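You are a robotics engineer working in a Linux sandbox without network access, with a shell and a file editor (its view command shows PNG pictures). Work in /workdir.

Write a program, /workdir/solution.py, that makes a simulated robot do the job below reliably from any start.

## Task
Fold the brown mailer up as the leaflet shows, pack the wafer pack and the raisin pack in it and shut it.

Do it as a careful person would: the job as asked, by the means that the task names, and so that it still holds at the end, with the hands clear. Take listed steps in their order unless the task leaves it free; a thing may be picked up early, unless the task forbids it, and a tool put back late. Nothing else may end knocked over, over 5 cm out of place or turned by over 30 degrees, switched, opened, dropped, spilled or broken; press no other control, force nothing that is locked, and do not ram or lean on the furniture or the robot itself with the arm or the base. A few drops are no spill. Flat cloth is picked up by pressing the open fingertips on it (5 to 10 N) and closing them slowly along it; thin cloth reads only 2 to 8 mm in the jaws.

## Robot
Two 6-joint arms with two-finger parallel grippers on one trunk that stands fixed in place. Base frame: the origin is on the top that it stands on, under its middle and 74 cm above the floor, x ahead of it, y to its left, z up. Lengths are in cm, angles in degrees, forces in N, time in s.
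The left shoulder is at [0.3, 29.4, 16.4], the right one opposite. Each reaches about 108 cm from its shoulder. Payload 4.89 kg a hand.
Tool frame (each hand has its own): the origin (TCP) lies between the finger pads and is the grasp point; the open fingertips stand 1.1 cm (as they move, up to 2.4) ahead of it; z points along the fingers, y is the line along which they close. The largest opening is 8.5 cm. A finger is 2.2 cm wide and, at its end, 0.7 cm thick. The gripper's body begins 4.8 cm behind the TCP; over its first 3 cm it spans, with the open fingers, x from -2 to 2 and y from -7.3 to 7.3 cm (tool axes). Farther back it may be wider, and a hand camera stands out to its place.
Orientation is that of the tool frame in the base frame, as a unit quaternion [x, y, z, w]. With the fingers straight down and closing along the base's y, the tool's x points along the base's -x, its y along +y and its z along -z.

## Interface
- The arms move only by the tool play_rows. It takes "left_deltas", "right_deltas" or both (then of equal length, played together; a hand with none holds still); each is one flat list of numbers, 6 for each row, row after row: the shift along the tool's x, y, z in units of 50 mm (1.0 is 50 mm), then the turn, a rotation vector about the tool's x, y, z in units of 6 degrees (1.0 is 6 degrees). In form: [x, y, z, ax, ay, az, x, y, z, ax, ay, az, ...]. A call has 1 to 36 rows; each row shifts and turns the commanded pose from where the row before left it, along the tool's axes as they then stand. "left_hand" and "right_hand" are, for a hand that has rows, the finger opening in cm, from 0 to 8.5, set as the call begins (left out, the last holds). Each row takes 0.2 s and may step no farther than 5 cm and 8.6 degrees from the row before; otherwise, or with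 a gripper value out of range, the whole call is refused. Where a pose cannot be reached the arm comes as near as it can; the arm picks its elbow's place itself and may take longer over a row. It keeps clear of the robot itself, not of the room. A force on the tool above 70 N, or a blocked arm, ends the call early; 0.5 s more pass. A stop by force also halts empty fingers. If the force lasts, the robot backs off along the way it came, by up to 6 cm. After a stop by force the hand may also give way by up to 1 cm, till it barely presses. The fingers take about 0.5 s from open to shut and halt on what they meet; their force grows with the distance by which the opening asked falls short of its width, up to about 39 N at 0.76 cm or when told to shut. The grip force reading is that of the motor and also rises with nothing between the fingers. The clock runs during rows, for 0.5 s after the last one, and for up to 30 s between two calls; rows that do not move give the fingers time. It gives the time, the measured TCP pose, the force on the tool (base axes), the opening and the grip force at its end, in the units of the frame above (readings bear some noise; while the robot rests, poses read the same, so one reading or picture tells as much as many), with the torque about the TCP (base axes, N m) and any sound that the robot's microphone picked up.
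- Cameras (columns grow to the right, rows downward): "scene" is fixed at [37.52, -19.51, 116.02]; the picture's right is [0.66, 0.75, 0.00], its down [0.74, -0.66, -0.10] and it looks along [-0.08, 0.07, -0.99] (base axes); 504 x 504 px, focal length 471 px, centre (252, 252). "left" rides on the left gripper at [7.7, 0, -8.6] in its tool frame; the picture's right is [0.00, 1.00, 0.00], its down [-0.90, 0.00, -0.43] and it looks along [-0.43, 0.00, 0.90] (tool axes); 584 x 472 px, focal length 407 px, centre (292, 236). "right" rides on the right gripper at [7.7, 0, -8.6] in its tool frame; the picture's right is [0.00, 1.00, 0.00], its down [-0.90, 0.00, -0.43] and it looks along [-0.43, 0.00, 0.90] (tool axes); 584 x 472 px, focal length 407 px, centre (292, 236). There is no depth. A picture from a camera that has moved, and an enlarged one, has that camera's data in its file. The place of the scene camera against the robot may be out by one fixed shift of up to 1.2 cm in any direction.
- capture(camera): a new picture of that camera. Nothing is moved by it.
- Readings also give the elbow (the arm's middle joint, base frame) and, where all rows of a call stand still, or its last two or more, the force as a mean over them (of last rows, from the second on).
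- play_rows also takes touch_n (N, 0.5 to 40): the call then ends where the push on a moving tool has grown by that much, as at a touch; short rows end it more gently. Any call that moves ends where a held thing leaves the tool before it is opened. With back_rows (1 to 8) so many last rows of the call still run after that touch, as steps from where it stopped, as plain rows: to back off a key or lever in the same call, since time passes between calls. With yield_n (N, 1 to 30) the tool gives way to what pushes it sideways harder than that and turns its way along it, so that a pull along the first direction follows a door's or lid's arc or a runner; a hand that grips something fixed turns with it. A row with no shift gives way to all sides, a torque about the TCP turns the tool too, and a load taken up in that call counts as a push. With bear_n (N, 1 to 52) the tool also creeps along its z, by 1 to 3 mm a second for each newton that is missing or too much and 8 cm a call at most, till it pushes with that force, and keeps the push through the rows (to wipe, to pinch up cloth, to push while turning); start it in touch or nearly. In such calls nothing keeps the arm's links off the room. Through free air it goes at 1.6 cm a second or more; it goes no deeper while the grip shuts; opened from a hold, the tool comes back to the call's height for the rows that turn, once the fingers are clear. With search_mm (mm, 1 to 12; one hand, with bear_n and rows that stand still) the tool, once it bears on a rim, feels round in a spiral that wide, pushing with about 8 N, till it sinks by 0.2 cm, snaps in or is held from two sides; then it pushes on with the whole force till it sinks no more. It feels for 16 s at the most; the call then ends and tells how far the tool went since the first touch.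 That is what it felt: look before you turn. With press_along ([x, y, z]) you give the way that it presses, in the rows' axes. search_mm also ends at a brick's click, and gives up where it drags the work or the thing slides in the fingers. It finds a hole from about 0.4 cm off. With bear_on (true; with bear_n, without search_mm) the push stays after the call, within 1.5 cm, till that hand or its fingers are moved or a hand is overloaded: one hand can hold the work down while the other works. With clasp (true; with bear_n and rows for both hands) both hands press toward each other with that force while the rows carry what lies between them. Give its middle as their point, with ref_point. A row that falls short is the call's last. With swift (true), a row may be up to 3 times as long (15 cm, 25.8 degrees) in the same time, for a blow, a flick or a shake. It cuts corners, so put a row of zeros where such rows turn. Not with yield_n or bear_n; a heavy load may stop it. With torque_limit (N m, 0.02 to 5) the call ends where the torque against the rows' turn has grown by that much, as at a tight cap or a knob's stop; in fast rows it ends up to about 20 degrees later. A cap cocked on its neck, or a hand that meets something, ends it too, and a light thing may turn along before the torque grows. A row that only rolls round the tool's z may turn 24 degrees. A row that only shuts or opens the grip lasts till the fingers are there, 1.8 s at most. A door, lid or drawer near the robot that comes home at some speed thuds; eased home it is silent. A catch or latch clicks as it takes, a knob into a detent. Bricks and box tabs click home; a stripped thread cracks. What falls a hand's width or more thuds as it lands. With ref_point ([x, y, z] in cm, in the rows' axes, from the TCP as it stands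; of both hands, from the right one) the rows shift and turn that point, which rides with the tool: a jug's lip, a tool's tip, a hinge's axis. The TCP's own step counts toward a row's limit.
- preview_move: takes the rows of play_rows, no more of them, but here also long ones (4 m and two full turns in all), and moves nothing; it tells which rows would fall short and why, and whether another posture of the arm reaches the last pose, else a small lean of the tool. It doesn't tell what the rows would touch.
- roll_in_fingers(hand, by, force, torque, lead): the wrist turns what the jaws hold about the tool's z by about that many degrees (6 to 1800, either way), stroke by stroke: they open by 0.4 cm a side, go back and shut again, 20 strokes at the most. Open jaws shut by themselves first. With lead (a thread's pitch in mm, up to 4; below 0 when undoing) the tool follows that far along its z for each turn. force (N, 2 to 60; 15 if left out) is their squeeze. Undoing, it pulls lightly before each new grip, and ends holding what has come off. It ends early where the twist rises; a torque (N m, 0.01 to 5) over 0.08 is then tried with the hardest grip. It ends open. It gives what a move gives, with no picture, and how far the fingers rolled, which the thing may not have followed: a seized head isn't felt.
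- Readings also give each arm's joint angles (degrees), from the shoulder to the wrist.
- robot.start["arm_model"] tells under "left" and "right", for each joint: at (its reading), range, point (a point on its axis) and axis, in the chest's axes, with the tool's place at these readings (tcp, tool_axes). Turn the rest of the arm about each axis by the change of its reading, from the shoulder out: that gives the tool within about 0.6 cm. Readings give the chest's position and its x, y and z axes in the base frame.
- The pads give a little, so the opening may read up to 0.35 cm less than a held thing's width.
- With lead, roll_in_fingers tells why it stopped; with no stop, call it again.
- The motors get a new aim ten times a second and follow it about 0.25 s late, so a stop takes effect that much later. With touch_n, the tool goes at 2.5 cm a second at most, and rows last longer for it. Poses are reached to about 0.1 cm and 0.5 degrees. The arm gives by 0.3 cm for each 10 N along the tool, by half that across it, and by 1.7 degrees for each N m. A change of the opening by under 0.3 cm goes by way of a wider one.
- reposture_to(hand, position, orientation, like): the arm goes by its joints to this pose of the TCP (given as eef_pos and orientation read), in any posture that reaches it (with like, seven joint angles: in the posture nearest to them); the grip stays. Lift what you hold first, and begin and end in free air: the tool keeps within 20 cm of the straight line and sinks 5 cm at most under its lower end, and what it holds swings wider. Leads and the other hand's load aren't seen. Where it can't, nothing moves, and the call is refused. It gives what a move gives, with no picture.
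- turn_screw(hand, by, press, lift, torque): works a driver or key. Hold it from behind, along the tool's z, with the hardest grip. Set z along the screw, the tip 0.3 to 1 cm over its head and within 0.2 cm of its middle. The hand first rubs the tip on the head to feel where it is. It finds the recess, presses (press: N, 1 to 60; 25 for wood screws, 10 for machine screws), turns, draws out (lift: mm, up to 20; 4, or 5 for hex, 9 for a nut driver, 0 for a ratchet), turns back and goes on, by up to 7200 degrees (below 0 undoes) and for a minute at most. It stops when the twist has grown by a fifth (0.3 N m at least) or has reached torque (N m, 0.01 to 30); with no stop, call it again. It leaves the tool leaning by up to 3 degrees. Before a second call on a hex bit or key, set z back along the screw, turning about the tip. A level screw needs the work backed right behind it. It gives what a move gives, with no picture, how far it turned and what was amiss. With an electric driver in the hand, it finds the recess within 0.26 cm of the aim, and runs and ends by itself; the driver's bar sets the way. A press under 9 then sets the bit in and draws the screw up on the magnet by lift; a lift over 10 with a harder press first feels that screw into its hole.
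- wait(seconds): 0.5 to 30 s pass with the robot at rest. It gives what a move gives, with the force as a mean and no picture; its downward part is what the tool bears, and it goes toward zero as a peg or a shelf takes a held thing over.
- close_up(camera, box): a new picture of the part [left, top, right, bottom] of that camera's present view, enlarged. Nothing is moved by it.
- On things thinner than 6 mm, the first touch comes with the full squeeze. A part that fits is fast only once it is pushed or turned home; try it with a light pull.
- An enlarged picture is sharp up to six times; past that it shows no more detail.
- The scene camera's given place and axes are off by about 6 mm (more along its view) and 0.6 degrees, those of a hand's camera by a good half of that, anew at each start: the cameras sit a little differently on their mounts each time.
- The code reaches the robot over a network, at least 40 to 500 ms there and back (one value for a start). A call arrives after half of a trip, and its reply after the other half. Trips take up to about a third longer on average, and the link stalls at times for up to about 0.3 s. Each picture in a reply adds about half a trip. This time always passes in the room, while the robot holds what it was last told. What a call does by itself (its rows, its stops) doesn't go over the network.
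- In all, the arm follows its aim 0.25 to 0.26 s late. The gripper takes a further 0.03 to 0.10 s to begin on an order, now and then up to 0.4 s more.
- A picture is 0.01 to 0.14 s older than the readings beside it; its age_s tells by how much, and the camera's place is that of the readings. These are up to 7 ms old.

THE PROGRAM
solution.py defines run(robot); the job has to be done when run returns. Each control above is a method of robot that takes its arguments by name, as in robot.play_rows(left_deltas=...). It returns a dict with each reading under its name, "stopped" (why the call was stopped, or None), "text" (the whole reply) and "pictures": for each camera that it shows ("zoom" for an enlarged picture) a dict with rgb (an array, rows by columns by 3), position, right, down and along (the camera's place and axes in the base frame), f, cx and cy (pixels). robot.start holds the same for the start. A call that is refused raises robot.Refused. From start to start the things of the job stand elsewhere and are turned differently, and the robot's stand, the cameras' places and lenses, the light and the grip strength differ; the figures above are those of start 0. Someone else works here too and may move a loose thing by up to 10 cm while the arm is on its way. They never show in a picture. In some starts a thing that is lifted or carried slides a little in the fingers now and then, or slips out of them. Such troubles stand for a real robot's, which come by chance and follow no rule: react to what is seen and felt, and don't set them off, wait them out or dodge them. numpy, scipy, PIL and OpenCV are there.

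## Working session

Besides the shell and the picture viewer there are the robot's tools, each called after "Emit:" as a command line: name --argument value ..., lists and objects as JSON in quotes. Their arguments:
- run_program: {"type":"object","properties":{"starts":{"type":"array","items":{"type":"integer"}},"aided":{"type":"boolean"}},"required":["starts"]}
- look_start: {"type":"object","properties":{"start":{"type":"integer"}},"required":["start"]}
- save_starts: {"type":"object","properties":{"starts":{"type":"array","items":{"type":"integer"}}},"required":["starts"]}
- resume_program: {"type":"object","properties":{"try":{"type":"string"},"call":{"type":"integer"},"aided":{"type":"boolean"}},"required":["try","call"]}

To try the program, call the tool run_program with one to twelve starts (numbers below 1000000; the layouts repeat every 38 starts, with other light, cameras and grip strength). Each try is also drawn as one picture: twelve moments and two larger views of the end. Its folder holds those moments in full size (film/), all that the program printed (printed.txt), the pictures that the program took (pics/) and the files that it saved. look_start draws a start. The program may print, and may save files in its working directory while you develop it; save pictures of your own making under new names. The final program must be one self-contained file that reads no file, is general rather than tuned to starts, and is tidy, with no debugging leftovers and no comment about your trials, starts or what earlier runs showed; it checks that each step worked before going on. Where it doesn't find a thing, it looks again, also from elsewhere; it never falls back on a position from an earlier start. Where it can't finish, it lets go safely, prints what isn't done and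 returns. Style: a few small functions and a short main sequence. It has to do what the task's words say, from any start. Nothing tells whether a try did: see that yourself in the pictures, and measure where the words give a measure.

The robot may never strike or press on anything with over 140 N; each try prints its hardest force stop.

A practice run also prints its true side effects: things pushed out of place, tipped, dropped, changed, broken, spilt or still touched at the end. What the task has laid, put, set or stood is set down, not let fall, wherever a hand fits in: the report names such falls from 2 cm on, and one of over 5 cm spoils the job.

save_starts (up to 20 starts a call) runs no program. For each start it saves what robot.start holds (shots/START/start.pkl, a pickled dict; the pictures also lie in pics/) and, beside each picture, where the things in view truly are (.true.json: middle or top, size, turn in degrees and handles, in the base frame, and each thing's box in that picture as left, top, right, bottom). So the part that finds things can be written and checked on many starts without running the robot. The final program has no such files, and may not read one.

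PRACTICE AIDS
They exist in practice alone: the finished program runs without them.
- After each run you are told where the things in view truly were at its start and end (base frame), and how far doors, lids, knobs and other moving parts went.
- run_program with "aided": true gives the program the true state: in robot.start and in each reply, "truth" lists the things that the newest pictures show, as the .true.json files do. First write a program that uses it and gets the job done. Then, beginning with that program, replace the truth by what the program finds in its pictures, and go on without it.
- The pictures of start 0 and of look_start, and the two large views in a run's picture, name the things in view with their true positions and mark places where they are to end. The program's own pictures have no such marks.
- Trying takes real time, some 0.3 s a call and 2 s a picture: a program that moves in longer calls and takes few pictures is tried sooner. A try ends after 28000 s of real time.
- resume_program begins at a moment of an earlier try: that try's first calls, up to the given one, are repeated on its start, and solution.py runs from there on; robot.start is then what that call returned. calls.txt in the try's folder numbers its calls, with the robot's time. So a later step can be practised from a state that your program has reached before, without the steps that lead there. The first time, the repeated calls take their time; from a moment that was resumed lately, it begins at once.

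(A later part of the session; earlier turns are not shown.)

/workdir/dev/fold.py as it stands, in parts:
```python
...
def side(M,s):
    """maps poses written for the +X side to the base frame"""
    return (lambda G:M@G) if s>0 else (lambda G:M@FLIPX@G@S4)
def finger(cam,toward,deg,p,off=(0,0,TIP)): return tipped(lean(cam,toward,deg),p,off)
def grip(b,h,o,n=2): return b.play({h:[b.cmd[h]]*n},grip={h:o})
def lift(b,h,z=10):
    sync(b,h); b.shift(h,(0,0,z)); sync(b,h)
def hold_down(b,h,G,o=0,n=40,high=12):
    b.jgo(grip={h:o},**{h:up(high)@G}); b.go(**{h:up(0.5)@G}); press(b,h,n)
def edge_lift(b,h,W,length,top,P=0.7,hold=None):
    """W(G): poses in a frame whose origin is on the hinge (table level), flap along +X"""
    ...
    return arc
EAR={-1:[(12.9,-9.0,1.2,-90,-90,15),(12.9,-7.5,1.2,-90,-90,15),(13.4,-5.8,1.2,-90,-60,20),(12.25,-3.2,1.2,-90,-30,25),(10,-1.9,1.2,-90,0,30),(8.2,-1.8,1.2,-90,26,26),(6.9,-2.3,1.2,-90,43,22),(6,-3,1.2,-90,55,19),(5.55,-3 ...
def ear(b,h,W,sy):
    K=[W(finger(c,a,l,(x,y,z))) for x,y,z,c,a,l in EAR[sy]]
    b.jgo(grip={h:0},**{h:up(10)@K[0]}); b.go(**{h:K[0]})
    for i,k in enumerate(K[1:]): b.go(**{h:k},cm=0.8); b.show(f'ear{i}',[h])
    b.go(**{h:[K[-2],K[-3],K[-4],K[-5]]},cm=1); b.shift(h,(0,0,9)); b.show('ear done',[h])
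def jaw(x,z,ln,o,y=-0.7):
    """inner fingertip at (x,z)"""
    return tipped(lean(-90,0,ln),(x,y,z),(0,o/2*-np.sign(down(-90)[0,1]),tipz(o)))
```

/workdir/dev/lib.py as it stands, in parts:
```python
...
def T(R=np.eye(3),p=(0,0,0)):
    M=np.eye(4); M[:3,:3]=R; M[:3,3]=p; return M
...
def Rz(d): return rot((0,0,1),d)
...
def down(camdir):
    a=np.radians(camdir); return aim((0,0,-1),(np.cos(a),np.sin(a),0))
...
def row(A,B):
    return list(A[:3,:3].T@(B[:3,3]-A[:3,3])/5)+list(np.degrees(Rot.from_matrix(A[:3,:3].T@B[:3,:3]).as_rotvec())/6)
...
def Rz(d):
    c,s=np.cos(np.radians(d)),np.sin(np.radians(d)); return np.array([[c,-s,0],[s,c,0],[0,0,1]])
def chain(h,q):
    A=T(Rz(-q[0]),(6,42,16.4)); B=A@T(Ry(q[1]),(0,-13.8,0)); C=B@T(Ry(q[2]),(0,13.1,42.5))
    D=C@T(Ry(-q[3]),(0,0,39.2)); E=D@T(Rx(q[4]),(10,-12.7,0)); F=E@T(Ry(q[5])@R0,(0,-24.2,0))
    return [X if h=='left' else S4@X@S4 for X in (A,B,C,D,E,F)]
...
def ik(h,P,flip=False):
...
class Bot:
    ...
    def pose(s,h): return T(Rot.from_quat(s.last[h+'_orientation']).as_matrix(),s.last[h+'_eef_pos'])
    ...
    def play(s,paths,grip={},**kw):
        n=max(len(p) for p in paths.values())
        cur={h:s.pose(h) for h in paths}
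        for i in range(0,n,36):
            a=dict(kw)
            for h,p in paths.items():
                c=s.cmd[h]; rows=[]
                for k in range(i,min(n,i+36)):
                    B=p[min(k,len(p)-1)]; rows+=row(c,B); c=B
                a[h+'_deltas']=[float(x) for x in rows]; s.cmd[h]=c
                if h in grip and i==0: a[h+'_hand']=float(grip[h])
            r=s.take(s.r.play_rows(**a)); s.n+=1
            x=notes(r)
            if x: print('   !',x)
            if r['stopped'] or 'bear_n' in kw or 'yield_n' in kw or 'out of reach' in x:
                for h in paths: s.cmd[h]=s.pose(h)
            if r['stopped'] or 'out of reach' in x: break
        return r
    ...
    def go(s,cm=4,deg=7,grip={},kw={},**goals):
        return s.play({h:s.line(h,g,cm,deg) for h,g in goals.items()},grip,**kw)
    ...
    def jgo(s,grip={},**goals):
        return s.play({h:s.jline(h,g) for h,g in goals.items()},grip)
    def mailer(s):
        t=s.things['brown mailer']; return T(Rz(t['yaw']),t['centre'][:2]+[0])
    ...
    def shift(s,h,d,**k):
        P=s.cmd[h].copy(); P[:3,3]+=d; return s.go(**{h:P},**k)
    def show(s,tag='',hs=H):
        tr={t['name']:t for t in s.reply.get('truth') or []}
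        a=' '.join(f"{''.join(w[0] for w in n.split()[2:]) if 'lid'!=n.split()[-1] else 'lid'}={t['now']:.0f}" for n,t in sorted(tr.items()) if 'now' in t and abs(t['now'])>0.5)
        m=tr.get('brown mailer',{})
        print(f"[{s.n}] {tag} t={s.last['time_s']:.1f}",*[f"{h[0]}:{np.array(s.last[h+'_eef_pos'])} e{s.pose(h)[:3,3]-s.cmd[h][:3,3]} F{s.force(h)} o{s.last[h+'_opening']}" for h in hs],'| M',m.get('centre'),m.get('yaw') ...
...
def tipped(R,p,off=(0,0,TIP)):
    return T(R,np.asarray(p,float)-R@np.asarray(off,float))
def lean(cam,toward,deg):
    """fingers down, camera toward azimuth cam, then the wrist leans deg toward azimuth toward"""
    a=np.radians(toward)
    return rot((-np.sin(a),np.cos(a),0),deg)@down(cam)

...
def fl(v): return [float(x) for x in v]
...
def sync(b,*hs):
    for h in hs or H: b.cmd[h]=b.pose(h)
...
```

Emit:
resume_program --try "runs/027_start1" --call 34 --aided true

```text
start 1: the program ran to its end; ended at 137 s after 45 calls; force stops 0; side effects: mailer front is still touched; mailer right front ear is still touched; picture: runs/035_start1/film.png
truly, at the start (base frame, cm): brown mailer middle [21.0, 3.2, 0.2], turned 86.0 degrees; wafer pack middle [19.1, -32.2, 0.9], turned 162.0 degrees; brown mailer inside top [20.6, 3.2, 0.3], turned 86.0 degrees; raisin pack middle [12.1, 28.7, 0.9], turned 75.0 degrees; brown mailer left front ear middle [28.7, -9.0, 0.2], turned to -0.0 degrees (shut 90.0, open 0.0)
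truly, at the end (base frame, cm): brown mailer middle [20.8, -15.1, 0.2], turned 124.0 degrees; wafer pack middle [20.9, -35.0, 0.9], turned 158.0 degrees; brown mailer inside top [20.4, -15.3, 0.3], turned 124.0 degrees; raisin pack middle [12.1, 28.7, 0.9], turned 75.0 degrees; brown mailer front wall middle [27.4, -10.6, 2.2], turned to 40.4 degrees (shut 90.0, open 0.0); brown mailer right front ear middle [21.0, -1.1, 2.0], turned to -4.1 degrees (shut 90.0, open 0.0); brown mailer left front ear middle [33.9, -20.1, 2.0], turned to -4.1 degrees (shut 90.0, open 0.0); brown mailer left outer wall middle [27.7, -25.5, 0.2], turned to 0.0 degrees (shut 90.0, open 0.0); brown mailer right outer wall middle [13.8, -4.8, 0.2], turned to 0.0 degrees (shut 90.0, open 0.0); brown mailer back wall middle [13.4, -20.0, 0.2], turned to -0.3 degrees (shut 90.0, open 0.0); brown mailer right wall top middle [11.8, -1.9, 0.2], turned to 0.0 degrees (shut 90.0, open 0.0); brown mailer left wall top middle [29.7, -28.4, 0.2], turned to -0.0 degrees (shut 90.0, open 0.0); brown mailer right inner wall middle [9.9, 1.0, 0.2], turned to -0.0 degrees (shut 90.0, open 0.0); brown mailer left inner wall middle [31.6, -31.2, 0.2], turned to -0.0 degrees (shut 90.0, open 0.0); brown mailer right back ear middle [7.1, -10.4, 0.2], turned to 0.1 degrees (shut 90.0, open 0.0); brown mailer lid middle [6.3, -24.9, 0.2], turned to 0.0 degrees (shut 90.0, open 0.0)
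truly, parts that move: brown mailer left front ear turns from 90 (shut) to 0 (open) degrees: -0 at the start, -7.4 to -0 on the way, -4.1 at the end; brown mailer back wall turns from 90 (shut) to 0 (open) degrees: -0 at the start, -0.3 to -0 on the way, -0.3 at the end; brown mailer left back ear turns from 90 (shut) to 0 (open) degrees: 0.2 at the start, 0.2 to 0.2 on the way, 0.2 at the end; brown mailer lid turns from 90 (shut) to 0 (open) degrees: 0.1 at the start, 0 to 0.1 on the way, 0 at the end; brown mailer front wall turns from 90 (shut) to 0 (open) degrees: 78.4 at the start, 40.4 to 90 on the way, 40.4 at the end; brown mailer left outer wall turns from 90 (shut) to 0 (open) degrees: 0 at the start, 0 to 0.3 on the way, 0 at the end; brown mailer right front ear turns from 90 (shut) to 0 (open) degrees: -7.4 at the start, -7.4 to -4.1 on the way, -4.1 at the end; brown mailer left lid wing turns from 90 (shut) to 0 (open) degrees: 0.3 at the start, 0.3 to 0.3 on the way, 0.3 at the end
] o0.0 | M [20.3, -12.6, 0.2] 115.0 0 fw=64 lfe=-7 rfe=-4
[22] ear6 t=98.7 l:[26.52 -0.18  3.39] e[-0.05  0.08 -0.06] F[0.8 0.3 0.3] o0.0 | M [20.8, -14.0, 0.2] 118.0 0 fw=59 lfe=-7 rfe=-4
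[23] ear7 t=99.6 l:[27.14 -0.7   3.44] e[ 0.03  0.08 -0.02] F[-0.4 -0.6 -0.3] o0.0 | M [20.8, -14.0, 0.2] 118.0 0 fw=61 lfe=-7 rfe=-4
[25] ear done t=103.0 l:[26.05  4.56 12.36] e[-0.05  0.07  0.1 ] F[0.4 0.5 0.4] o0.0 | M [20.8, -14.0, 0.2] 118.0 0 fw=61 lfe=-7 rfe=-4
   ! stopped in row 10 (left hand): the force on the tool changed by as much as was asked; the commanded pose now lies on the row's line, as far along as the tool got
edge at 5.85 z 0.01 stopped in row 10 (left hand): the force on the tool changed by as much as was asked; the commanded pose now lies on the row's line, as far along as the tool got
[32] inner up t=119.0 l:[24.3  10.42  7.88] e[ 0.1   0.06 -0.03] F[-0.1 -0.6 -1.2] o0.0 r:[ 25.6  -14.19   2.72] e[ 0.37  0.06 -1.25] F[ 0.6 -0.2 -0.2] o0.0 | M [20.8, -14.0, 0.2] 118.0 0 fw=61 lfe=-7 rfe=-4
[34] free t=120.8 l:[24.23 16.88  8.5 ] e[0.03 0.02 0.09] F[-0.4 -0.8 -0.2] o0.0 r:[ 25.6  -14.19   2.74] e[ 0.37  0.06 -1.23] F[-0.1 -0.2 -0.3] o0.0 | M [20.8, -14.0, 0.2] 118.0 0 fw=61 lfe=-7 rfe=-4
[36] ready t=125.0 l:[24.95 19.63  3.73] e[0.05 0.01 0.11] F[ 0.1  0.8 -0.8] o5.05 | M [20.8, -14.0, 0.2] 118.0 0 fw=61 lfe=-7 rfe=-4
[37] (21, 2.0, 12) t=126.3 l:[24.87 17.16  3.62] e[-0.03 -0.02  0.1 ] F[-0.6  0.4  0. ] o5.05 | M [20.8, -14.0, 0.2] 118.0 0 fw=61 lfe=-7 rfe=-4
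[38] (18.4, 5.8, 20) t=128.1 l:[24.92 14.78  6.96] e[0.02 0.02 0.05] F[ 0.1  0.4 -0.1] o5.05 | M [20.8, -14.0, 0.2] 118.0 0 fw=61 lfe=-7 rfe=-4
[39] (14.2, 9.1, 25) t=130.1 l:[24.82 10.71 10.05] e[-0.08  0.06  0.11] F[-1.  -1.1  0.7] o5.05 | M [20.8, -14.0, 0.2] 118.0 0 fw=61 lfe=-7 rfe=-4
[40] (9.3, 9.9, 30) t=132.1 l:[24.83  5.84 10.44] e[-0.07  0.03 -0.02] F[-0.4  0.1  0.1] o5.05 | M [20.8, -14.0, 0.2] 118.0 0 fw=61 lfe=-7 rfe=-4
[41] (6.4, 8.7, 35) t=133.7 l:[24.96  3.04  8.99] e[0.06 0.09 0.01] F[ 0.2 -0.1  0. ] o5.05 | M [20.8, -14.0, 0.2] 118.0 0 fw=61 lfe=-7 rfe=-4
[42] (5.8, 6.85, 35) t=134.9 l:[25.    2.39  7.24] e[0.1  0.04 0.11] F[ 0.  -0.6  0.2] o5.05 | M [20.8, -14.0, 0.2] 118.0 0 fw=61 lfe=-7 rfe=-4
[43] (5.2, 5.2, 25) t=136.0 l:[25.01  1.67  6.16] e[0.11 0.02 0.12] F[1.1 0.  0.4] o5.05 | M [20.8, -14.1, 0.2] 118.0 0 fw=60 lfe=-7 rfe=-5
[44] (4.9, 4.0, 15) t=137.1 l:[24.93  1.34  5.44] e[0.03 0.18 0.07] F[1.5 1.7 3. ] o5.09 | M [20.8, -15.1, 0.2] 124.0 0 fw=40 lfe=-4 rfe=-4
```

```bash
cd /workdir; head -16 runs/035_start1/printed.txt
```

```text
[0] start t=64.7 l:[30.1   6.59 13.07] e[0. 0. 0.] F[-0.8 -0.5  0.4] o0.0 r:[13.56  1.32  1.53] e[0. 0. 0.] F[-3.7 -6.4 39.9] o8.57 | M [20.9, 3.3, 0.2] 86.0 0 fw=78 lfe=-7 rfe=-7
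[9] carried t=79.0 l:[35.   29.97 25.14] e[ 0.   -0.03  0.14] F[-0.5  0.  -0.5] o0.0 r:[29.67 -9.55 14.27] e[-0.13 -0.05 -0.11] F[ 0.4 -1.2  0. ] o3.99 | M [24.2, -6.7, 0.2] 90.0 0 fw=78 lfe=-7 rfe=-7
   ! right hand out of reach, approached as far as the arm can: row 3 (row 3: the arm would meet the robot's body; short by 0.5 cm and 0.0 degrees)
   ! right hand out of reach, approached as far as the arm can: row 1 (row 1: the arm would meet the robot's body; short by 0.0 cm and 0.0 degrees)
[13] held t=86.0 l:[35.   29.98 25.15] e[ 0.   -0.02  0.15] F[ 0.4  0.6 -0.7] o0.0 r:[ 25.23 -14.25   3.97] e[0. 0. 0.] F[0.4 0.7 0. ] o0.0 | M [24.2, -6.7, 0.2] 90.0 0 fw=78 lfe=-7 rfe=-7
   ! stopped in row 3 (right hand): the arm was blocked (arm near the robot's body); the commanded pose is now the measured one
[16] ear0 t=91.3 l:[32.31  6.21  3.42] e[-0.01  0.01 -0.08] F[-0.2  0.9  0.5] o0.0 | M [24.2, -6.7, 0.2] 90.0 0 fw=78 lfe=-7 rfe=-6
[17] ear1 t=92.5 l:[30.72  7.03  3.37] e[ 0.02 -0.08 -0.07] F[ 0.2  0.  -0.9] o0.0 | M [23.4, -6.3, 0.2] 93.0 0 fw=78 lfe=-7 rfe=-4
[18] ear2 t=93.9 l:[27.81  6.36  3.26] e[-0.09 -0.06 -0.1 ] F[0.2 0.4 0.4] o0.0 | M [21.7, -6.4, 0.2] 99.0 0 fw=79 lfe=-7 rfe=-4
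[19] ear3 t=95.3 l:[26.1   4.52  3.29] e[0.   0.03 0.03] F[1.6 1.5 5. ] o0.0 | M [20.1, -6.9, 0.2] 103.0 0 fw=80 lfe=-7 rfe=-4
[20] ear4 t=96.5 l:[25.58  2.64  3.62] e[0.04 0.2  0.28] F[0.7 2.  8.1] o0.0 | M [19.8, -9.6, 0.2] 107.0 0 fw=78 lfe=-7 rfe=-4
[21] ear5 t=97.7 l:[25.92  0.98  3.45] e[0.03 0.13 0.04] F[1.9 1.3 3.5] o0.0 | M [20.3, -12.6, 0.2] 115.0 0 fw=64 lfe=-7 rfe=-4
[22] ear6 t=98.7 l:[26.52 -0.18  3.39] e[-0.05  0.08 -0.06] F[0.8 0.3 0.3] o0.0 | M [20.8, -14.0, 0.2] 118.0 0 fw=59 lfe=-7 rfe=-4
[23] ear7 t=99.6 l:[27.14 -0.7   3.44] e[ 0.03  0.08 -0.02] F[-0.4 -0.6 -0.3] o0.0 | M [20.8, -14.0, 0.2] 118.0 0 fw=61 lfe=-7 rfe=-4
[25] ear done t=103.0 l:[26.05  4.56 12.36] e[-0.05  0.07  0.1 ] F[0.4 0.5 0.4] o0.0 | M [20.8, -14.0, 0.2] 118.0 0 fw=61 lfe=-7 rfe=-4
   ! stopped in row 10 (left hand): the force on the tool changed by as much as was asked; the commanded pose now lies on the row's line, as far along as the tool got
```

```bash
cd /workdir; cat > solution.py <<'E'
import sys; sys.path.insert(0,'/workdir/dev')
from fold import *
def run(robot):
    b=Bot(robot)
    b.jgo(right=T(down(0),(25,-75,30)),left=T(down(90),(35,10,25)))
    P=[finger(90,90,25,(24,y,1)) for y in (0,5,10,12,14,16,18,20,10,0)]
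    c=b.pose('left'); rows=[]
    for G in P: rows+=row(c,G); c=G
    t=time.time(); r=robot.preview_move(left_deltas=fl(rows)); print(time.time()-t); print(r)
    for G in P: print(np.round(ik('left',G)))
    P=[finger(90,180,25,(x,5,1)) for x in (30,25,22,20,18,16,14,30)]
    c=b.pose('left'); rows=[]
    for G in P: rows+=row(c,G); c=G
    t=time.time(); r=robot.preview_move(left_deltas=fl(rows)); print(time.time()-t); print(r)
E
```

```text
(no output)
```

Emit:
run_program --starts '[1]' --aided true

```text
start 1: the program ran to its end; ended at 5 s after 3 calls; force stops 1, the hardest at 70 N; side effects: none; picture: runs/036_start1/film.png
truly, at the start (base frame, cm): brown mailer middle [21.0, 3.2, 0.2], turned 86.0 degrees; wafer pack middle [19.1, -32.2, 0.9], turned 162.0 degrees; brown mailer inside top [20.6, 3.2, 0.3], turned 86.0 degrees; raisin pack middle [12.1, 28.7, 0.9], turned 75.0 degrees; brown mailer left front ear middle [28.7, -9.0, 0.2], turned to -0.0 degrees (shut 90.0, open 0.0)
truly, at the end (base frame, cm): brown mailer middle [21.0, 3.2, 0.2], turned 86.0 degrees; wafer pack middle [19.1, -32.2, 0.9], turned 162.0 degrees; brown mailer inside top [20.6, 3.2, 0.3], turned 86.0 degrees; brown mailer front wall middle [29.7, 2.5, 0.2], turned to 0.0 degrees (shut 90.0, open 0.0); brown mailer right outer wall middle [21.9, 15.6, 0.2], turned to -0.0 degrees (shut 90.0, open 0.0); brown mailer left front ear middle [28.7, -9.0, 0.2], turned to -0.0 degrees (shut 90.0, open 0.0); brown mailer right back ear middle [13.2, 15.3, 0.2], turned to 0.0 degrees (shut 90.0, open 0.0); brown mailer back wall middle [12.2, 3.9, 0.2], turned to -0.0 degrees (shut 90.0, open 0.0); brown mailer left outer wall middle [20.0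, -9.3, 0.2], turned to -0.0 degrees (shut 90.0, open 0.0); brown mailer left wall top middle [19.7, -12.8, 0.2], turned to 0.0 degrees (shut 90.0, open 0.0); brown mailer left back ear middle [11.4, -7.6, 0.2], turned to 0.0 degrees (shut 90.0, open 0.0); brown mailer left inner wall middle [19.4, -16.2, 0.2], turned to 0.0 degrees (shut 90.0, open 0.0); brown mailer right lid wing middle [4.4, 15.0, 0.2], turned to 0.0 degrees (shut 90.0, open 0.0); brown mailer lid middle [3.6, 4.5, 0.2], turned to -0.0 degrees (shut 90.0, open 0.0); brown mailer left lid wing middle [2.7, -6.0, 0.2], turned to 0.0 degrees (shut 90.0, open 0.0)
truly, parts that move: brown mailer left front ear turns from 90 (shut) to 0 (open) degrees: -0 at the start, -0 to -0 on the way, -0 at the end; brown mailer right front ear turns from 90 (shut) to 0 (open) degrees: -0 at the start, -0 to -0 on the way, -0 at the end; brown mailer front wall turns from 90 (shut) to 0 (open) degrees: 0 at the start, 0 to 0 on the way, 0 at the end; brown mailer right outer wall turns from 90 (shut) to 0 (open) degrees: -0 at the start, -0 to -0 on the way, -0 at the end; brown mailer right wall top turns from 90 (shut) to 0 (open) degrees: 0 at the start, 0 to 0 on the way, 0 at the end; brown mailer right inner wall turns from 90 (shut) to 0 (open) degrees: 0 at the start, 0 to 0 on the way, 0 at the end; brown mailer right back ear turns from 90 (shut) to 0 (open) degrees: 0 at the start, 0 to 0 on the way, 0 at the end; brown mailer back wall turns from 90 (shut) to 0 (open) degrees: -0 at the start, -0 to -0 on the way, -0 at the end
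sin pack', 'centre': [12.1, 28.7, 0.9], 'size': [6.2, 4.2, 1.8], 'yaw': 75.0, 'tilt': 0, 'foot_top_z': [0.0, 1.8]}, {'name': 'brown mailer right front ear', 'centre': [30.5, 13.9, 0.2], 'handles': [[30.3, 15.9, 0.2]], 'moves': 'turns', 'axis': [1.0, -0.08, 0.0], 'pivot': [30.5, 11.4, 0.2], 'now': -0.0, 'shut_open': [90.0, 0.0]}, {'name': 'brown mailer front wall', 'centre': [29.7, 2.5, 0.2], 'moves': 'turns', 'axis': [-0.08, -1.0, 0.0], 'pivot': [26.6, 2.7, 0.2], 'now': 0.0, 'shut_open': [90.0, 0.0]}, {'name': 'brown mailer right outer wall', 'centre': [21.9, 15.6, 0.2], 'moves': 'turns', 'axis': [1.0, -0.08, 0.0], 'pivot': [21.7, 12.5, 0.2], 'now': -0.0, 'shut_open': [90.0, 0.0]}, {'name': 'brown mailer right wall top', 'centre': [22.2, 19.1, 0.2], 'moves': 'turns', 'axis': [1.0, -0.08, 0.0], 'pivot': [22.2, 18.7, 0.2], 'now': 0.0, 'shut_open': [90.0, 0.0]}, {'name': 'brown mailer right inner wall', 'centre': [22.5, 22.5, 0.2], 'handles': [[22.7, 24.8, 0.2]], 'moves': 'turns', 'axis': [1.0, -0.08, 0.0], 'pivot': [22.2, 19.4, 0.2], 'now': 0.0, 'shut_open': [90.0, 0.0]}, {'name': 'brown mailer left front ear', 'centre': [28.7, -9.0, 0.2], 'handles': [[28.2, -10.9, 0.2]], 'moves': 'turns', 'axis': [-1.0, 0.08, 0.0], 'pivot': [29.1, -6.5, 0.2], 'now': -0.0, 'shut_open': [90.0, 0.0]}, {'name': 'brown mailer right back ear', 'centre': [13.2, 15.3, 0.2], 'handles': [[13.8, 17.2, 0.2]], 'moves': 'turns', 'axis': [1.0, -0.08, 0.0], 'pivot': [12.8, 12.8, 0.2], 'now': 0.0, 'shut_open': [90.0, 0.0]}, {'name': 'brown mailer back wall', 'centre': [12.2, 3.9, 0.2], 'moves': 'turns', 'axis': [0.08, 1.0, 0.0], 'pivot': [15.3, 3.6, 0.2], 'now': -0.0, 'shut_open': [90.0, 0.0]}, {'name': 'brown mailer left outer wall', 'centre': [20.0, -9.3, 0.2], 'moves': 'turns', 'axis': [-1.0, 0.08, 0.0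], 'pivot': [20.2, -6.1, 0.2], 'now': -0.0, 'shut_open': [90.0, 0.0]}, {'name': 'brown mailer left wall top', 'centre': [19.7, -12.8, 0.2], 'moves': 'turns', 'axis': [-1.0, 0.08, 0.0], 'pivot': [19.7, -12.4, 0.2], 'now': 0.0, 'shut_open': [90.0, 0.0]}, {'name': 'brown mailer left back ear', 'centre': [11.4, -7.6, 0.2], 'handles': [[11.7, -9.6, 0.2]], 'moves': 'turns', 'axis': [-1.0, 0.08, 0.0], 'pivot': [11.4, -5.1, 0.2], 'now': 0.0, 'shut_open': [90.0, 0.0]}, {'name': 'brown mailer left inner wall', 'centre': [19.4, -16.2, 0.2], 'handles': [[19.3, -18.5, 0.2]], 'moves': 'turns', 'axis': [-1.0, 0.08, 0.0], 'pivot': [19.7, -13.1, 0.2], 'now': 0.0, 'shut_open': [90.0, 0.0]}], 'pictures': {}}
```

```bash
cd /workdir; cut -c1-1500 runs/036_start1/printed.txt
```

```text
   ! stopped in row 22 (right hand): the force on the tool passed its limit at 70 N (the readings are from after the stop); the commanded pose is now the measured one
0.31102705001831055
{'stopped': None, 'text': "left hand would fall short: row 4, 5, 6, 7, 8, 9 (row 4: the arm would meet the robot's body; short by 0.6 cm and 0.0 degrees; another posture of the arm reaches the last pose)", 'left hand would fall short': "row 4, 5, 6, 7, 8, 9 (row 4: the arm would meet the robot's body; short by 0.6 cm and 0.0 degrees; another posture of the arm reaches the last pose)", 'truth': [{'name': 'brown mailer', 'centre': [21.0, 3.2, 0.2], 'size': [18.6, 11.3, 0.3], 'yaw': 86.0, 'tilt': 0, 'foot_top_z': [0.0, 0.3]}, {'name': 'wafer pack', 'centre': [19.1, -32.2, 0.9], 'size': [11.5, 4.0, 1.8], 'yaw': 162.0, 'tilt': 0, 'foot_top_z': [0.0, 1.8]}, {'name': 'brown mailer inside', 'top': [20.6, 3.2, 0.3], 'size': [14.2, 8.6], 'yaw': 86.0}, {'name': 'raisin pack', 'centre': [12.1, 28.7, 0.9], 'size': [6.2, 4.2, 1.8], 'yaw':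 75.0, 'tilt': 0, 'foot_top_z': [0.0, 1.8]}, {'name': 'brown mailer right front ear', 'centre': [30.5, 13.9, 0.2], 'handles': [[30.3, 15.9, 0.2]], 'moves': 'turns', 'axis': [1.0, -0.08, 0.0], 'pivot': [30.5, 11.4, 0.2], 'now': -0.0, 'shut_open': [90.0, 0.0]}, {'name': 'brown mailer front wall', 'centre': [29.7, 2.5, 0.2], 'moves': 'turns', 'axis': [-0.08, -1.0, 0.0], 'pivot': [26.6, 2.7, 0.2], 'now': 0.0, 'shut_open': [90.0, 0.0]}, {'name': 'brown mailer right outer wall', 'centre': [21.9, 15.6, 0.2], 'moves': 'turns', 'axis': [1.0, -0.08, 0.0], 'pivot': [21.7, 12.5, 0.2], 'now': -0.0, 'shut_open': [90.0, 0.0]}, {'name': 'brown mailer right wall top', 'cen
[ 38.  10. 146. 172.  70. -50.]
[ 30.   4. 152. 170.  68. -58.]
[ 20.  -4. 158. 163.  67. -68.]
[ 15.  -8. 160. 159.  66. -73.]
[ 10. -13. 162. 153.  65. -79.]
[  4. -19. 163. 146.  65. -85.]
[ -2. -25. 164. 138.  65. -92.]
[  -9.  -32.  165.  128.   65. -100.]
[ 20.  -4. 158. 163.  67. -68.]
[ 38.  10. 146. 172.  70. -50.]
0.7717010974884033
{'stopped': None, 'text': 'every row is in reach', 'every row is in reach': '', 'truth': [{'name': 'brown mailer', 'centre': [21.0, 3.2, 0.2], 'size': [18.6, 11.3, 0.3], 'yaw': 86.0, 'tilt': 0, 'foot_top_z': [0.0, 0.3]}, {'name': 'wafer pack', 'centre': [19.1, -32.2, 0.9], 'size': [11.5, 4.0, 1.8], 'yaw': 162.0, 'tilt': 0, 'foot_top_z': [0.0, 1.8]}, {'name': 'brown mailer inside', 'top': [20.6, 3.2, 0.3], 'size': [14.2, 8.6], 'yaw': 86.0}, {'name': 'raisin pack', 'centre': [12.1, 28.7, 0.9], 'size': [6.2, 4.2, 1.8], 'yaw': 75.0, 'tilt': 0, 'foot_top_z': [0.0, 1.8]}, {'name': 'brown mailer right front ear', 'centre': [30.5, 13.9, 0.2], 'handles': [[30.3, 15.9, 0.2]], 'moves': 'turns', 'axis': [1.0, -0.08, 0.0], 'pivot': [30.5, 11.4, 0.2], 'now': -0.0, 'shut_open': [90.0, 0.0]}, {'name':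 'brown mailer front wall', 'centre': [29.7, 2.5, 0.2], 'moves': 'turns', 'axis': [-0.08, -1.0, 0.0], 'pivot': [26.6, 2.7, 0.2], 'now': 0.0, 'shut_open': [90.0, 0.0]}, {'name': 'brown mailer right outer wall', 'centre': [21.9, 15.6, 0.2], 'moves': 'turns', 'axis': [1.0, -0.08, 0.0], 'pivot': [21.7, 12.5, 0.2], 'now': -0.0, 'shut_open': [90.0, 0.0]}, {'name': 'brown mailer right wall top', 'centre': [22.2, 19.1, 0.2], 'moves': 'turns', 'axis': [1.0, -0.08, 0.0], 'pivot': [22.2, 18.7, 0.2], 'now': 0.0, 'shut_open': [90.0, 0.0]}, {'name': 'brown mailer right inner wall', 'centre': [22.5, 22.5, 0.2], 'handles': [[22.7, 24.8, 0.2]], 'moves': 'turns', 'axis': [1.0, -0.08, 0.0], 'pivot': [22.2, 19.4, 0
```

View /workdir/runs/036_start1/film.png

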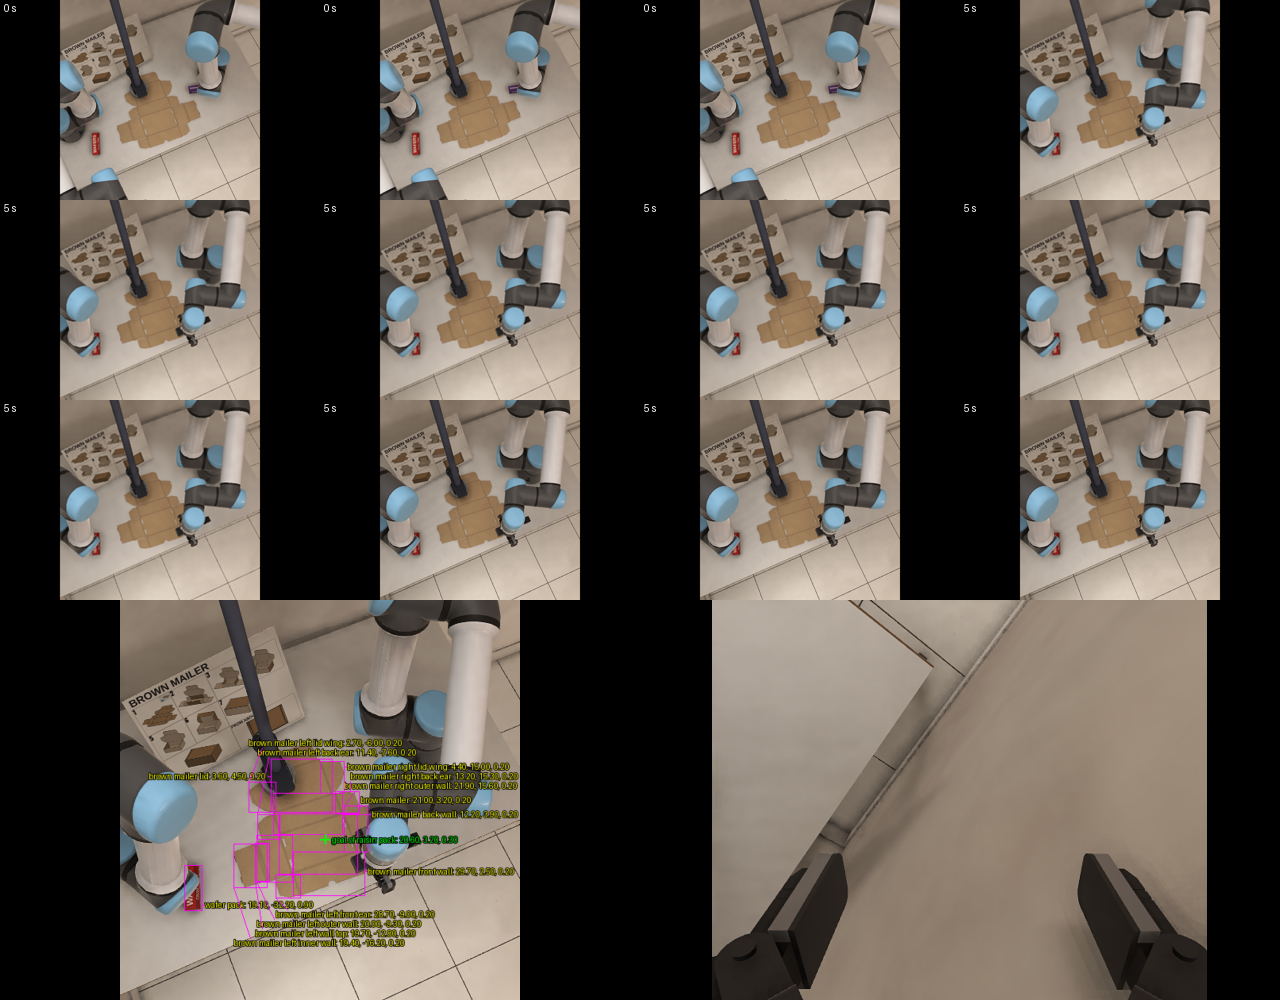

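```bash
cd /workdir; cat > dev/body.py <<'E'
import sys; sys.path.insert(0,'/workdir/dev')
from lib import *
def capsules(h,q):
    A,B,C,D,E,F=chain(h,q); m=np.array([1,1 if h=='left' else -1,1])
    P=lambda X,*p:X[:3,:3]@(m*p)+X[:3,3]
    return {'sh':(P(A,0,0,-10),P(A,0,0,2),6),'u1':(P(B,0,10,0),P(B,0,-2,0),6),'u2':(P(B,0,0,0),P(B,0,0,40),5),
     'f1':(P(C,0,-14,0),P(C,0,-2,0),5.5),'f2':(P(C,0,0,1),P(C,0,0,39),3.8),'w1':(P(D,0,2,0),P(D,0,-12,0),4),
     'w2':(P(D,-1,-12.7,0),P(D,11,-12.7,0),4),'w3':(P(F,0,0,-26.2),P(F,0,0,-14.2),4),'g':(P(F,0,0,-14),P(F,0,0,-8),3.75),
     'palm':(P(F,0,-4.3,-6.3),P(F,0,4.3,-6.3),2.2),'cam':(P(F,8.1,0,-9.6),P(F,8,0,-9.7),2),'tip':(P(F,0,0,-5),P(F,0,0,1),2)}
def segd(a,b):
    t=np.linspace(0,1,41)[:,None]; P=a[0]+(a[1]-a[0])*t; d=b[1]-b[0]
    s=np.clip((P-b[0])@d/(d@d),0,1)[:,None]; return np.linalg.norm(P-b[0]-s*d,axis=1).min()-a[2]-b[2]
POST={'post':(np.array([0,0,0.]),np.array([0,0,120.]),2),'foot':(np.array([0,0,0.]),np.array([0,0,10.]),5)}
def selfgaps(h,q):
    c=capsules(h,q); out={}
    for a in ('f2','w1','w2','w3','g','palm','cam'):
        for b in ('sh','u1','u2'):
            if (a,b)!=('f2','u2'): out[a+'-'+b]=segd(c[a],c[b])
    for a in ('g','cam','palm'): out[a+'-f2']=segd(c[a],c['f2'])
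    for a in c:
        for b in POST: out[a+'-'+b]=segd(c[a],POST[b])
    return out
def crossgaps(ql,qr):
    l,r=capsules('left',ql),capsules('right',qr); return {a+'-'+b:segd(l[a],r[b]) for a in l for b in r}
def least(d,n=4): return ' '.join(f'{k}:{v:.1f}' for k,v in sorted(d.items(),key=lambda kv:kv[1])[:n])
E
cat > /tmp/w/t.py <<'E'
import sys; sys.path.insert(0,'/workdir/dev')
from body import *
from fold import finger
for h,G in (('left',finger(90,90,25,(24,11.4,1))),('right',T(lean(0,-90,25),(25.23,-14.25,3.97))),('left',T(lean(0,92,30),(23.74,9.71,3.38))),('left',T(lean(5,90,10),(22.74,24.04,6.59))),('left',T(lean(0,90,30),(23.81,9.88,3.32))),('left',finger(90,180,25,(14,5,1)))):
    q=ik(h,G); print(np.round(q),least(selfgaps(h,q)))
print(least(crossgaps(ik('left',T(down(90),(40.16,40.15,25))),ik('right',T(down(90),(20.3,17.8,4.06))))))
E
python /tmp/w/t.py
```

```text
[ 17.  -7. 160. 160.  66. -72.] w2-u2:3.7 w2-u1:3.9 w1-sh:4.0 f2-sh:4.1
[  11.  -12.  159.  153.   66. -168.] w2-u2:3.9 w1-sh:4.0 f2-sh:4.2 w2-u1:4.2
[  19.   -1.  160.  171.   62. -158.] w2-u2:3.3 w2-u1:3.5 w1-sh:3.8 f2-sh:3.9
[   1.  -41.  158.  118.   80. -174.] w1-sh:3.9 f2-sh:4.1 w2-u2:4.7 w2-u1:5.2
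[  18.   -2.  160.  168.   62. -159.] w2-u2:3.6 w2-u1:3.7 w1-sh:4.0 f2-sh:4.1
[ 74.   9. 143. 159. 114. -18.] w2-post:-0.9 w3-post:-0.6 palm-foot:0.9 g-foot:1.4
u1-cam:1.4 u1-w3:3.0 u1-g:3.2 u2-cam:3.5
```

```bash
cd /workdir; sed -i 's/finger(-90,180,25,(-6.5,-1,0.55))/finger(-90,180,0,(-7.5,0,0.3))/' solution.py; python - <<'E'
s=open('/workdir/dev/fold.py').read()
s=s.replace("(10,-1.9,1.2,-90,0,30),(8.2,-1.8,1.2,-90,26,26)","(10,-1.9,1.2,-90,0,26),(8.2,-1.8,1.2,-90,26,24)")
open('/workdir/dev/fold.py','w').write(s)
s=open('/workdir/dev/lib.py').read()
s=s.replace("            if x: print('   !',x)","            if x and 'as much as was asked' not in x: print('   !',x)\n            if 'out of reach' in x or 'blocked' in x or 'passed its limit' in x: s.show('FAIL'); raise SystemExit")
open('/workdir/dev/lib.py','w').write(s)
E
```

```text
(no output)
```

Emit:
resume_program --try "runs/027_start1" --call 34 --aided true

```text
start 1: the program ran to its end; ended at 72 s after 1 calls; force stops 1, the hardest at 72 N; side effects: none; picture: runs/037_start1/film.png
truly, at the start (base frame, cm): brown mailer middle [21.0, 3.2, 0.2], turned 86.0 degrees; wafer pack middle [19.1, -32.2, 0.9], turned 162.0 degrees; brown mailer inside top [20.6, 3.2, 0.3], turned 86.0 degrees; raisin pack middle [12.1, 28.7, 0.9], turned 75.0 degrees; brown mailer left front ear middle [28.7, -9.0, 0.2], turned to -0.0 degrees (shut 90.0, open 0.0)
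truly, at the end (base frame, cm): brown mailer middle [34.9, -2.9, 0.2], turned 87.0 degrees; wafer pack middle [19.1, -32.2, 0.9], turned 162.0 degrees; brown mailer inside top [34.5, -2.9, 0.3], turned 87.0 degrees; brown mailer right front ear middle [42.8, 8.1, 2.7], turned to -7.3 degrees (shut 90.0, open 0.0); brown mailer right outer wall middle [35.6, 9.6, 0.2], turned to 0.0 degrees (shut 90.0, open 0.0); brown mailer right wall top middle [35.8, 13.0, 0.2], turned to 0.0 degrees (shut 90.0, open 0.0); brown mailer right inner wall middle [36.0, 16.5, 0.2], turned to -0.0 degrees (shut 90.0, open 0.0); brown mailer right back ear middle [26.9, 9.0, 0.2], turned to 0.7 degrees (shut 90.0, open 0.0); brown mailer front wall middle [41.9, -3.3, 2.9], turned to 63.7 degrees (shut 90.0, open 0.0); brown mailer back wall middle [26.1, -2.4, 0.2], turned to -0.3 degrees (shut 90.0, open 0.0); brown mailer right lid wing middle [18.0, 8.5, 0.2], turned to 0.5 degrees (shut 90.0, open 0.0); brown mailer lid middle [17.5, -2.0, 0.2], turned to 0.2 degrees (shut 90.0, open 0.0); brown mailer left front ear middle [41.6, -14.8, 2.7], turned to -7.7 degrees (shut 90.0, open 0.0); brown mailer left outer wall middle [34.2, -15.4, 0.2], turned to 0.0 degrees (shut 90.0, open 0.0); brown mailer left back ear middle [25.6, -13.9, 0.2], turned to 0.4 degrees (shut 90.0, open 0.0); brown mailer tuck flap middle [9.2, -1.5, 0.2], turned to 0.0 degrees (shut 90.0, open 0.0)
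truly, parts that move: brown mailer left front ear turns from 90 (shut) to 0 (open) degrees: -0 at the start, -7.7 to -0 on the way, -7.7 at the end; brown mailer back wall turns from 90 (shut) to 0 (open) degrees: -0 at the start, -0.3 to -0 on the way, -0.3 at the end; brown mailer left back ear turns from 90 (shut) to 0 (open) degrees: 0.2 at the start, 0.2 to 0.4 on the way, 0.4 at the end; brown mailer lid turns from 90 (shut) to 0 (open) degrees: 0.1 at the start, 0.1 to 0.2 on the way, 0.2 at the end; brown mailer front wall turns from 90 (shut) to 0 (open) degrees: 78.4 at the start, 63.7 to 78.4 on the way, 63.7 at the end; brown mailer left outer wall turns from 90 (shut) to 0 (open) degrees: 0 at the start, 0 to 0 on the way, 0 at the end; brown mailer right front ear turns from 90 (shut) to 0 (open) degrees: -7.4 at the start, -7.4 to -7.3 on the way, -7.3 at the end; brown mailer left lid wing turns from 90 (shut) to 0 (open) degrees: 0.3 at the start, 0.3 to 0.3 on the way, 0.3 at the end
   ! stopped in row 34 (right hand): the force on the tool passed its limit at 72 N (the readings are from after the stop); the commanded pose is now the measured one
[1] FAIL t=72.0 l:[35.24  9.97 24.93] e[ 0.24 -0.03 -0.07] F[-1.   0.5  0.5] o0.0 r:[ 35.1  -69.37  24.79] e[10.1   5.63 -5.21] F[2.2 7.6 2.5] o8.51 | M [34.9, -2.9, 0.2] 87.0 0 fw=64 lfe=-8 rbe=1 rfe=-7
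```

```bash
cd /workdir; cat > solution.py <<'E'
import sys; sys.path.insert(0,'/workdir/dev')
from fold import *
def run(robot):
    b=Bot(robot); M=b.mailer(); b.show('start')
    lift(b,'right'); b.shift('left',(0,0,12)); sync(b)
    b.jgo(left=T(down(90),(35,30,25)))
    G=lambda M,z:M@tipped(down(180),(-3,-5.8,z))
    b.jgo(right=G(M,10),grip={'right':4}); b.go(right=G(M,3)); grip(b,'right',0,3)
    b.go(right=G(T(Rz(90),(26,-6.5,0)),3),cm=1.5); grip(b,'right',4); b.shift('right',(0,0,9)); b.show('carried')
    M=b.mailer(); W=side(M,1); h='left'
    hold_down(b,'right',W(finger(-90,180,0,(-7.5,0,0.3)))); b.show('held')
    ear(b,'left',W,-1)
    edge_lift(b,'left',lambda G:W(T(p=(16.31,0,0))@G),6.0,95); b.show('inner up')
    b.shift(h,(0,1.5,0.5)); b.shift(h,(0,5,0)); b.show('free')
    o=5; b.go(left=W(jaw(23.5,7,10,o)),grip={h:o}); b.go(left=W(jaw(23.5,2,10,o))); b.show('ready',[h])
    for k in ((21,2.0,12),(18.4,5.8,20),(14.2,9.1,25),(9.3,9.9,30),(6.4,8.7,35),(5.8,6.85,35),(5.2,5.2,25),(4.9,4.0,15)):
        b.go(left=W(jaw(*k,o)),cm=0.8); b.show(str(k),[h])
    robot.capture(camera='left')
E
```

```text
(no output)
```

Emit:
resume_program --try "runs/027_start1" --call 34 --aided true

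```text
start 1: the program ran to its end; ended at 137 s after 45 calls; force stops 0; side effects: mailer is still touched; mailer right front ear is still touched; picture: runs/038_start1/film.png
truly, at the start (base frame, cm): brown mailer middle [21.0, 3.2, 0.2], turned 86.0 degrees; wafer pack middle [19.1, -32.2, 0.9], turned 162.0 degrees; brown mailer inside top [20.6, 3.2, 0.3], turned 86.0 degrees; raisin pack middle [12.1, 28.7, 0.9], turned 75.0 degrees; brown mailer left front ear middle [28.7, -9.0, 0.2], turned to -0.0 degrees (shut 90.0, open 0.0)
truly, at the end (base frame, cm): brown mailer middle [26.3, -6.8, 0.2], turned 90.0 degrees; wafer pack middle [19.1, -32.2, 0.9], turned 162.0 degrees; brown mailer inside top [25.9, -6.8, 0.3], turned 90.0 degrees; raisin pack middle [12.1, 28.7, 0.9], turned 75.0 degrees; brown mailer right front ear middle [30.5, 2.6, 3.8], turned to 82.4 degrees (shut 90.0, open 0.0); brown mailer left outer wall middle [26.3, -19.3, 0.2], turned to 0.2 degrees (shut 90.0, open 0.0); brown mailer right outer wall middle [26.2, 5.7, 0.2], turned to 0.0 degrees (shut 90.0, open 0.0); brown mailer left front ear middle [33.2, -18.2, 2.9], turned to -7.3 degrees (shut 90.0, open 0.0); brown mailer left wall top middle [26.3, -22.8, 0.2], turned to -0.0 degrees (shut 90.0, open 0.0); brown mailer right wall top middle [26.2, 9.2, 0.2], turned to -0.2 degrees (shut 90.0, open 0.0); brown mailer left back ear middle [17.7, -18.3, 0.2], turned to 0.2 degrees (shut 90.0, open 0.0); brown mailer front wall middle [32.9, -6.8, 3.1], turned to 71.2 degrees (shut 90.0, open 0.0); brown mailer right inner wall middle [26.2, 11.7, 2.4], turned to 45.2 degrees (shut 90.0, open 0.0); brown mailer right back ear middle [17.6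, 4.7, 0.2], turned to 0.1 degrees (shut 90.0, open 0.0); brown mailer back wall middle [17.5, -6.8, 0.2], turned to 0.0 degrees (shut 90.0, open 0.0); brown mailer left inner wall middle [26.4, -26.2, 0.2], turned to -0.0 degrees (shut 90.0, open 0.0)
truly, parts that move: brown mailer left front ear turns from 90 (shut) to 0 (open) degrees: -0 at the start, -7.4 to -0 on the way, -7.3 at the end; brown mailer back wall turns from 90 (shut) to 0 (open) degrees: -0 at the start, -0 to -0 on the way, 0 at the end; brown mailer left back ear turns from 90 (shut) to 0 (open) degrees: 0.2 at the start, 0.2 to 0.2 on the way, 0.2 at the end; brown mailer lid turns from 90 (shut) to 0 (open) degrees: 0.1 at the start, 0 to 0.1 on the way, 0 at the end; brown mailer front wall turns from 90 (shut) to 0 (open) degrees: 78.4 at the start, 71.2 to 90 on the way, 71.2 at the end; brown mailer left outer wall turns from 90 (shut) to 0 (open) degrees: 0 at the start, 0 to 0.3 on the way, 0.2 at the end; brown mailer right front ear turns from 90 (shut) to 0 (open) degrees: -7.4 at the start, -7.4 to 158.9 on the way, 82.4 at the end; brown mailer left lid wing turns from 90 (shut) to 0 (open) degrees: 0.3 at the start, 0.3 to 0.3 on the way, 0.3 at the end
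98.0 l:[27.85  0.69  3.6 ] e[-0.04 -0.06  0.19] F[0.4 0.2 0.3] o0.0 | M [26.2, -6.8, 0.2] 90.0 0 fw=75 lfe=-7 rfe=136
[22] ear6 t=99.0 l:[28.43 -0.49  3.45] e[-0.14 -0.13 -0.  ] F[-0.5  0.3 -0.5] o0.0 | M [26.2, -6.8, 0.2] 90.0 0 fw=73 lfe=-7 rfe=151
[23] ear7 t=99.8 l:[28.96 -0.93  3.58] e[-0.15 -0.05  0.12] F[-0.3 -0.3  0.4] o0.0 | M [26.2, -6.8, 0.2] 90.0 0 fw=72 lfe=-7 rfe=159
[25] ear done t=103.2 l:[27.88  4.2  12.57] e[-0.22 -0.04  0.23] F[ 0.5 -0.1 -0.2] o0.0 | M [26.2, -6.7, 0.2] 90.0 0 fw=71 lfe=-7 rfe=82
edge at 6.17 z 0.02 stopped in row 8 (left hand): the force on the tool changed by as much as was asked; the commanded pose now lies on the row's line, as far along as the tool got
[32] inner up t=119.0 l:[26.21 10.2   8.58] e[ 0.01 -0.04  0.35] F[-5.8  0.6 10.7] o0.0 r:[ 26.27 -14.37   2.64] e[ 0.09 -0.07  0.  ] F[-3.  -8.6 39.5] o0.0 | M [26.2, -6.9, 0.2] 90.0 0 fw=71 lfe=-7 rfe=82 riw=94 rwt=1
[34] free t=120.8 l:[26.18 16.74  8.77] e[-0.02  0.    0.04] F[0.1 0.2 0.6] o0.0 r:[ 26.27 -14.37   2.64] e[ 0.09 -0.07  0.  ] F[-2.4 -8.  39. ] o0.0 | M [26.3, -6.8, 0.2] 90.0 0 fw=71 lfe=-7 rfe=82 riw=45 rwt=1
[36] ready t=125.0 l:[26.89 19.48  3.59] e[-0.01 -0.04 -0.03] F[-0.9  0.4  0.8] o5.06 | M [26.3, -6.8, 0.2] 90.0 0 fw=71 lfe=-7 rfe=82 riw=45 rwt=1
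[37] (21, 2.0, 12) t=126.4 l:[26.83 17.03  3.51] e[-0.07 -0.05 -0.01] F[0.9 1.  0.3] o5.06 | M [26.3, -6.8, 0.2] 90.0 0 fw=71 lfe=-7 rfe=82 riw=50 rwt=2
[38] (18.4, 5.8, 20) t=128.2 l:[26.86 14.67  6.87] e[-0.04  0.01 -0.04] F[-0.1  0.8  0.3] o5.06 | M [26.3, -6.8, 0.2] 90.0 0 fw=71 lfe=-7 rfe=82 riw=65 row=9 rwt=5
[39] (14.2, 9.1, 25) t=130.2 l:[26.82 10.55 10.03] e[-0.08  0.    0.09] F[0.3 0.4 0.6] o5.06 | M [26.3, -6.8, 0.2] 90.0 0 fw=71 lfe=-7 rfe=82 riw=45
[40] (9.3, 9.9, 30) t=132.2 l:[26.82  5.62 10.41] e[-0.08 -0.09 -0.05] F[ 0.3  0.6 -0.5] o5.06 | M [26.3, -6.8, 0.2] 90.0 0 fw=71 lfe=-7 rfe=82 riw=45
[41] (6.4, 8.7, 35) t=133.7 l:[26.95  2.89  8.99] e[0.05 0.04 0.01] F[-0.2  0.   0.1] o5.06 | M [26.3, -6.8, 0.2] 90.0 0 fw=71 lfe=-7 rfe=82 riw=45
[42] (5.8, 6.85, 35) t=134.9 l:[26.97  2.21  7.18] e[ 0.07 -0.04  0.05] F[ 0.5 -0.4 -0.3] o5.06 | M [26.3, -6.8, 0.2] 90.0 0 fw=71 lfe=-7 rfe=82 riw=45
[43] (5.2, 5.2, 25) t=135.9 l:[26.88  1.52  6.07] e[-0.02 -0.03  0.03] F[ 0.6  0.2 -0.7] o5.06 | M [26.3, -6.8, 0.2] 90.0 0 fw=71 lfe=-7 rfe=83 riw=45
[44] (4.9, 4.0, 15) t=137.0 l:[26.88  1.1   5.31] e[-0.02  0.04 -0.06] F[-0.7  1.  -0.3] o5.06 | M [26.3, -6.8, 0.2] 90.0 0 fw=71 lfe=-7 rfe=82 riw=45
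```

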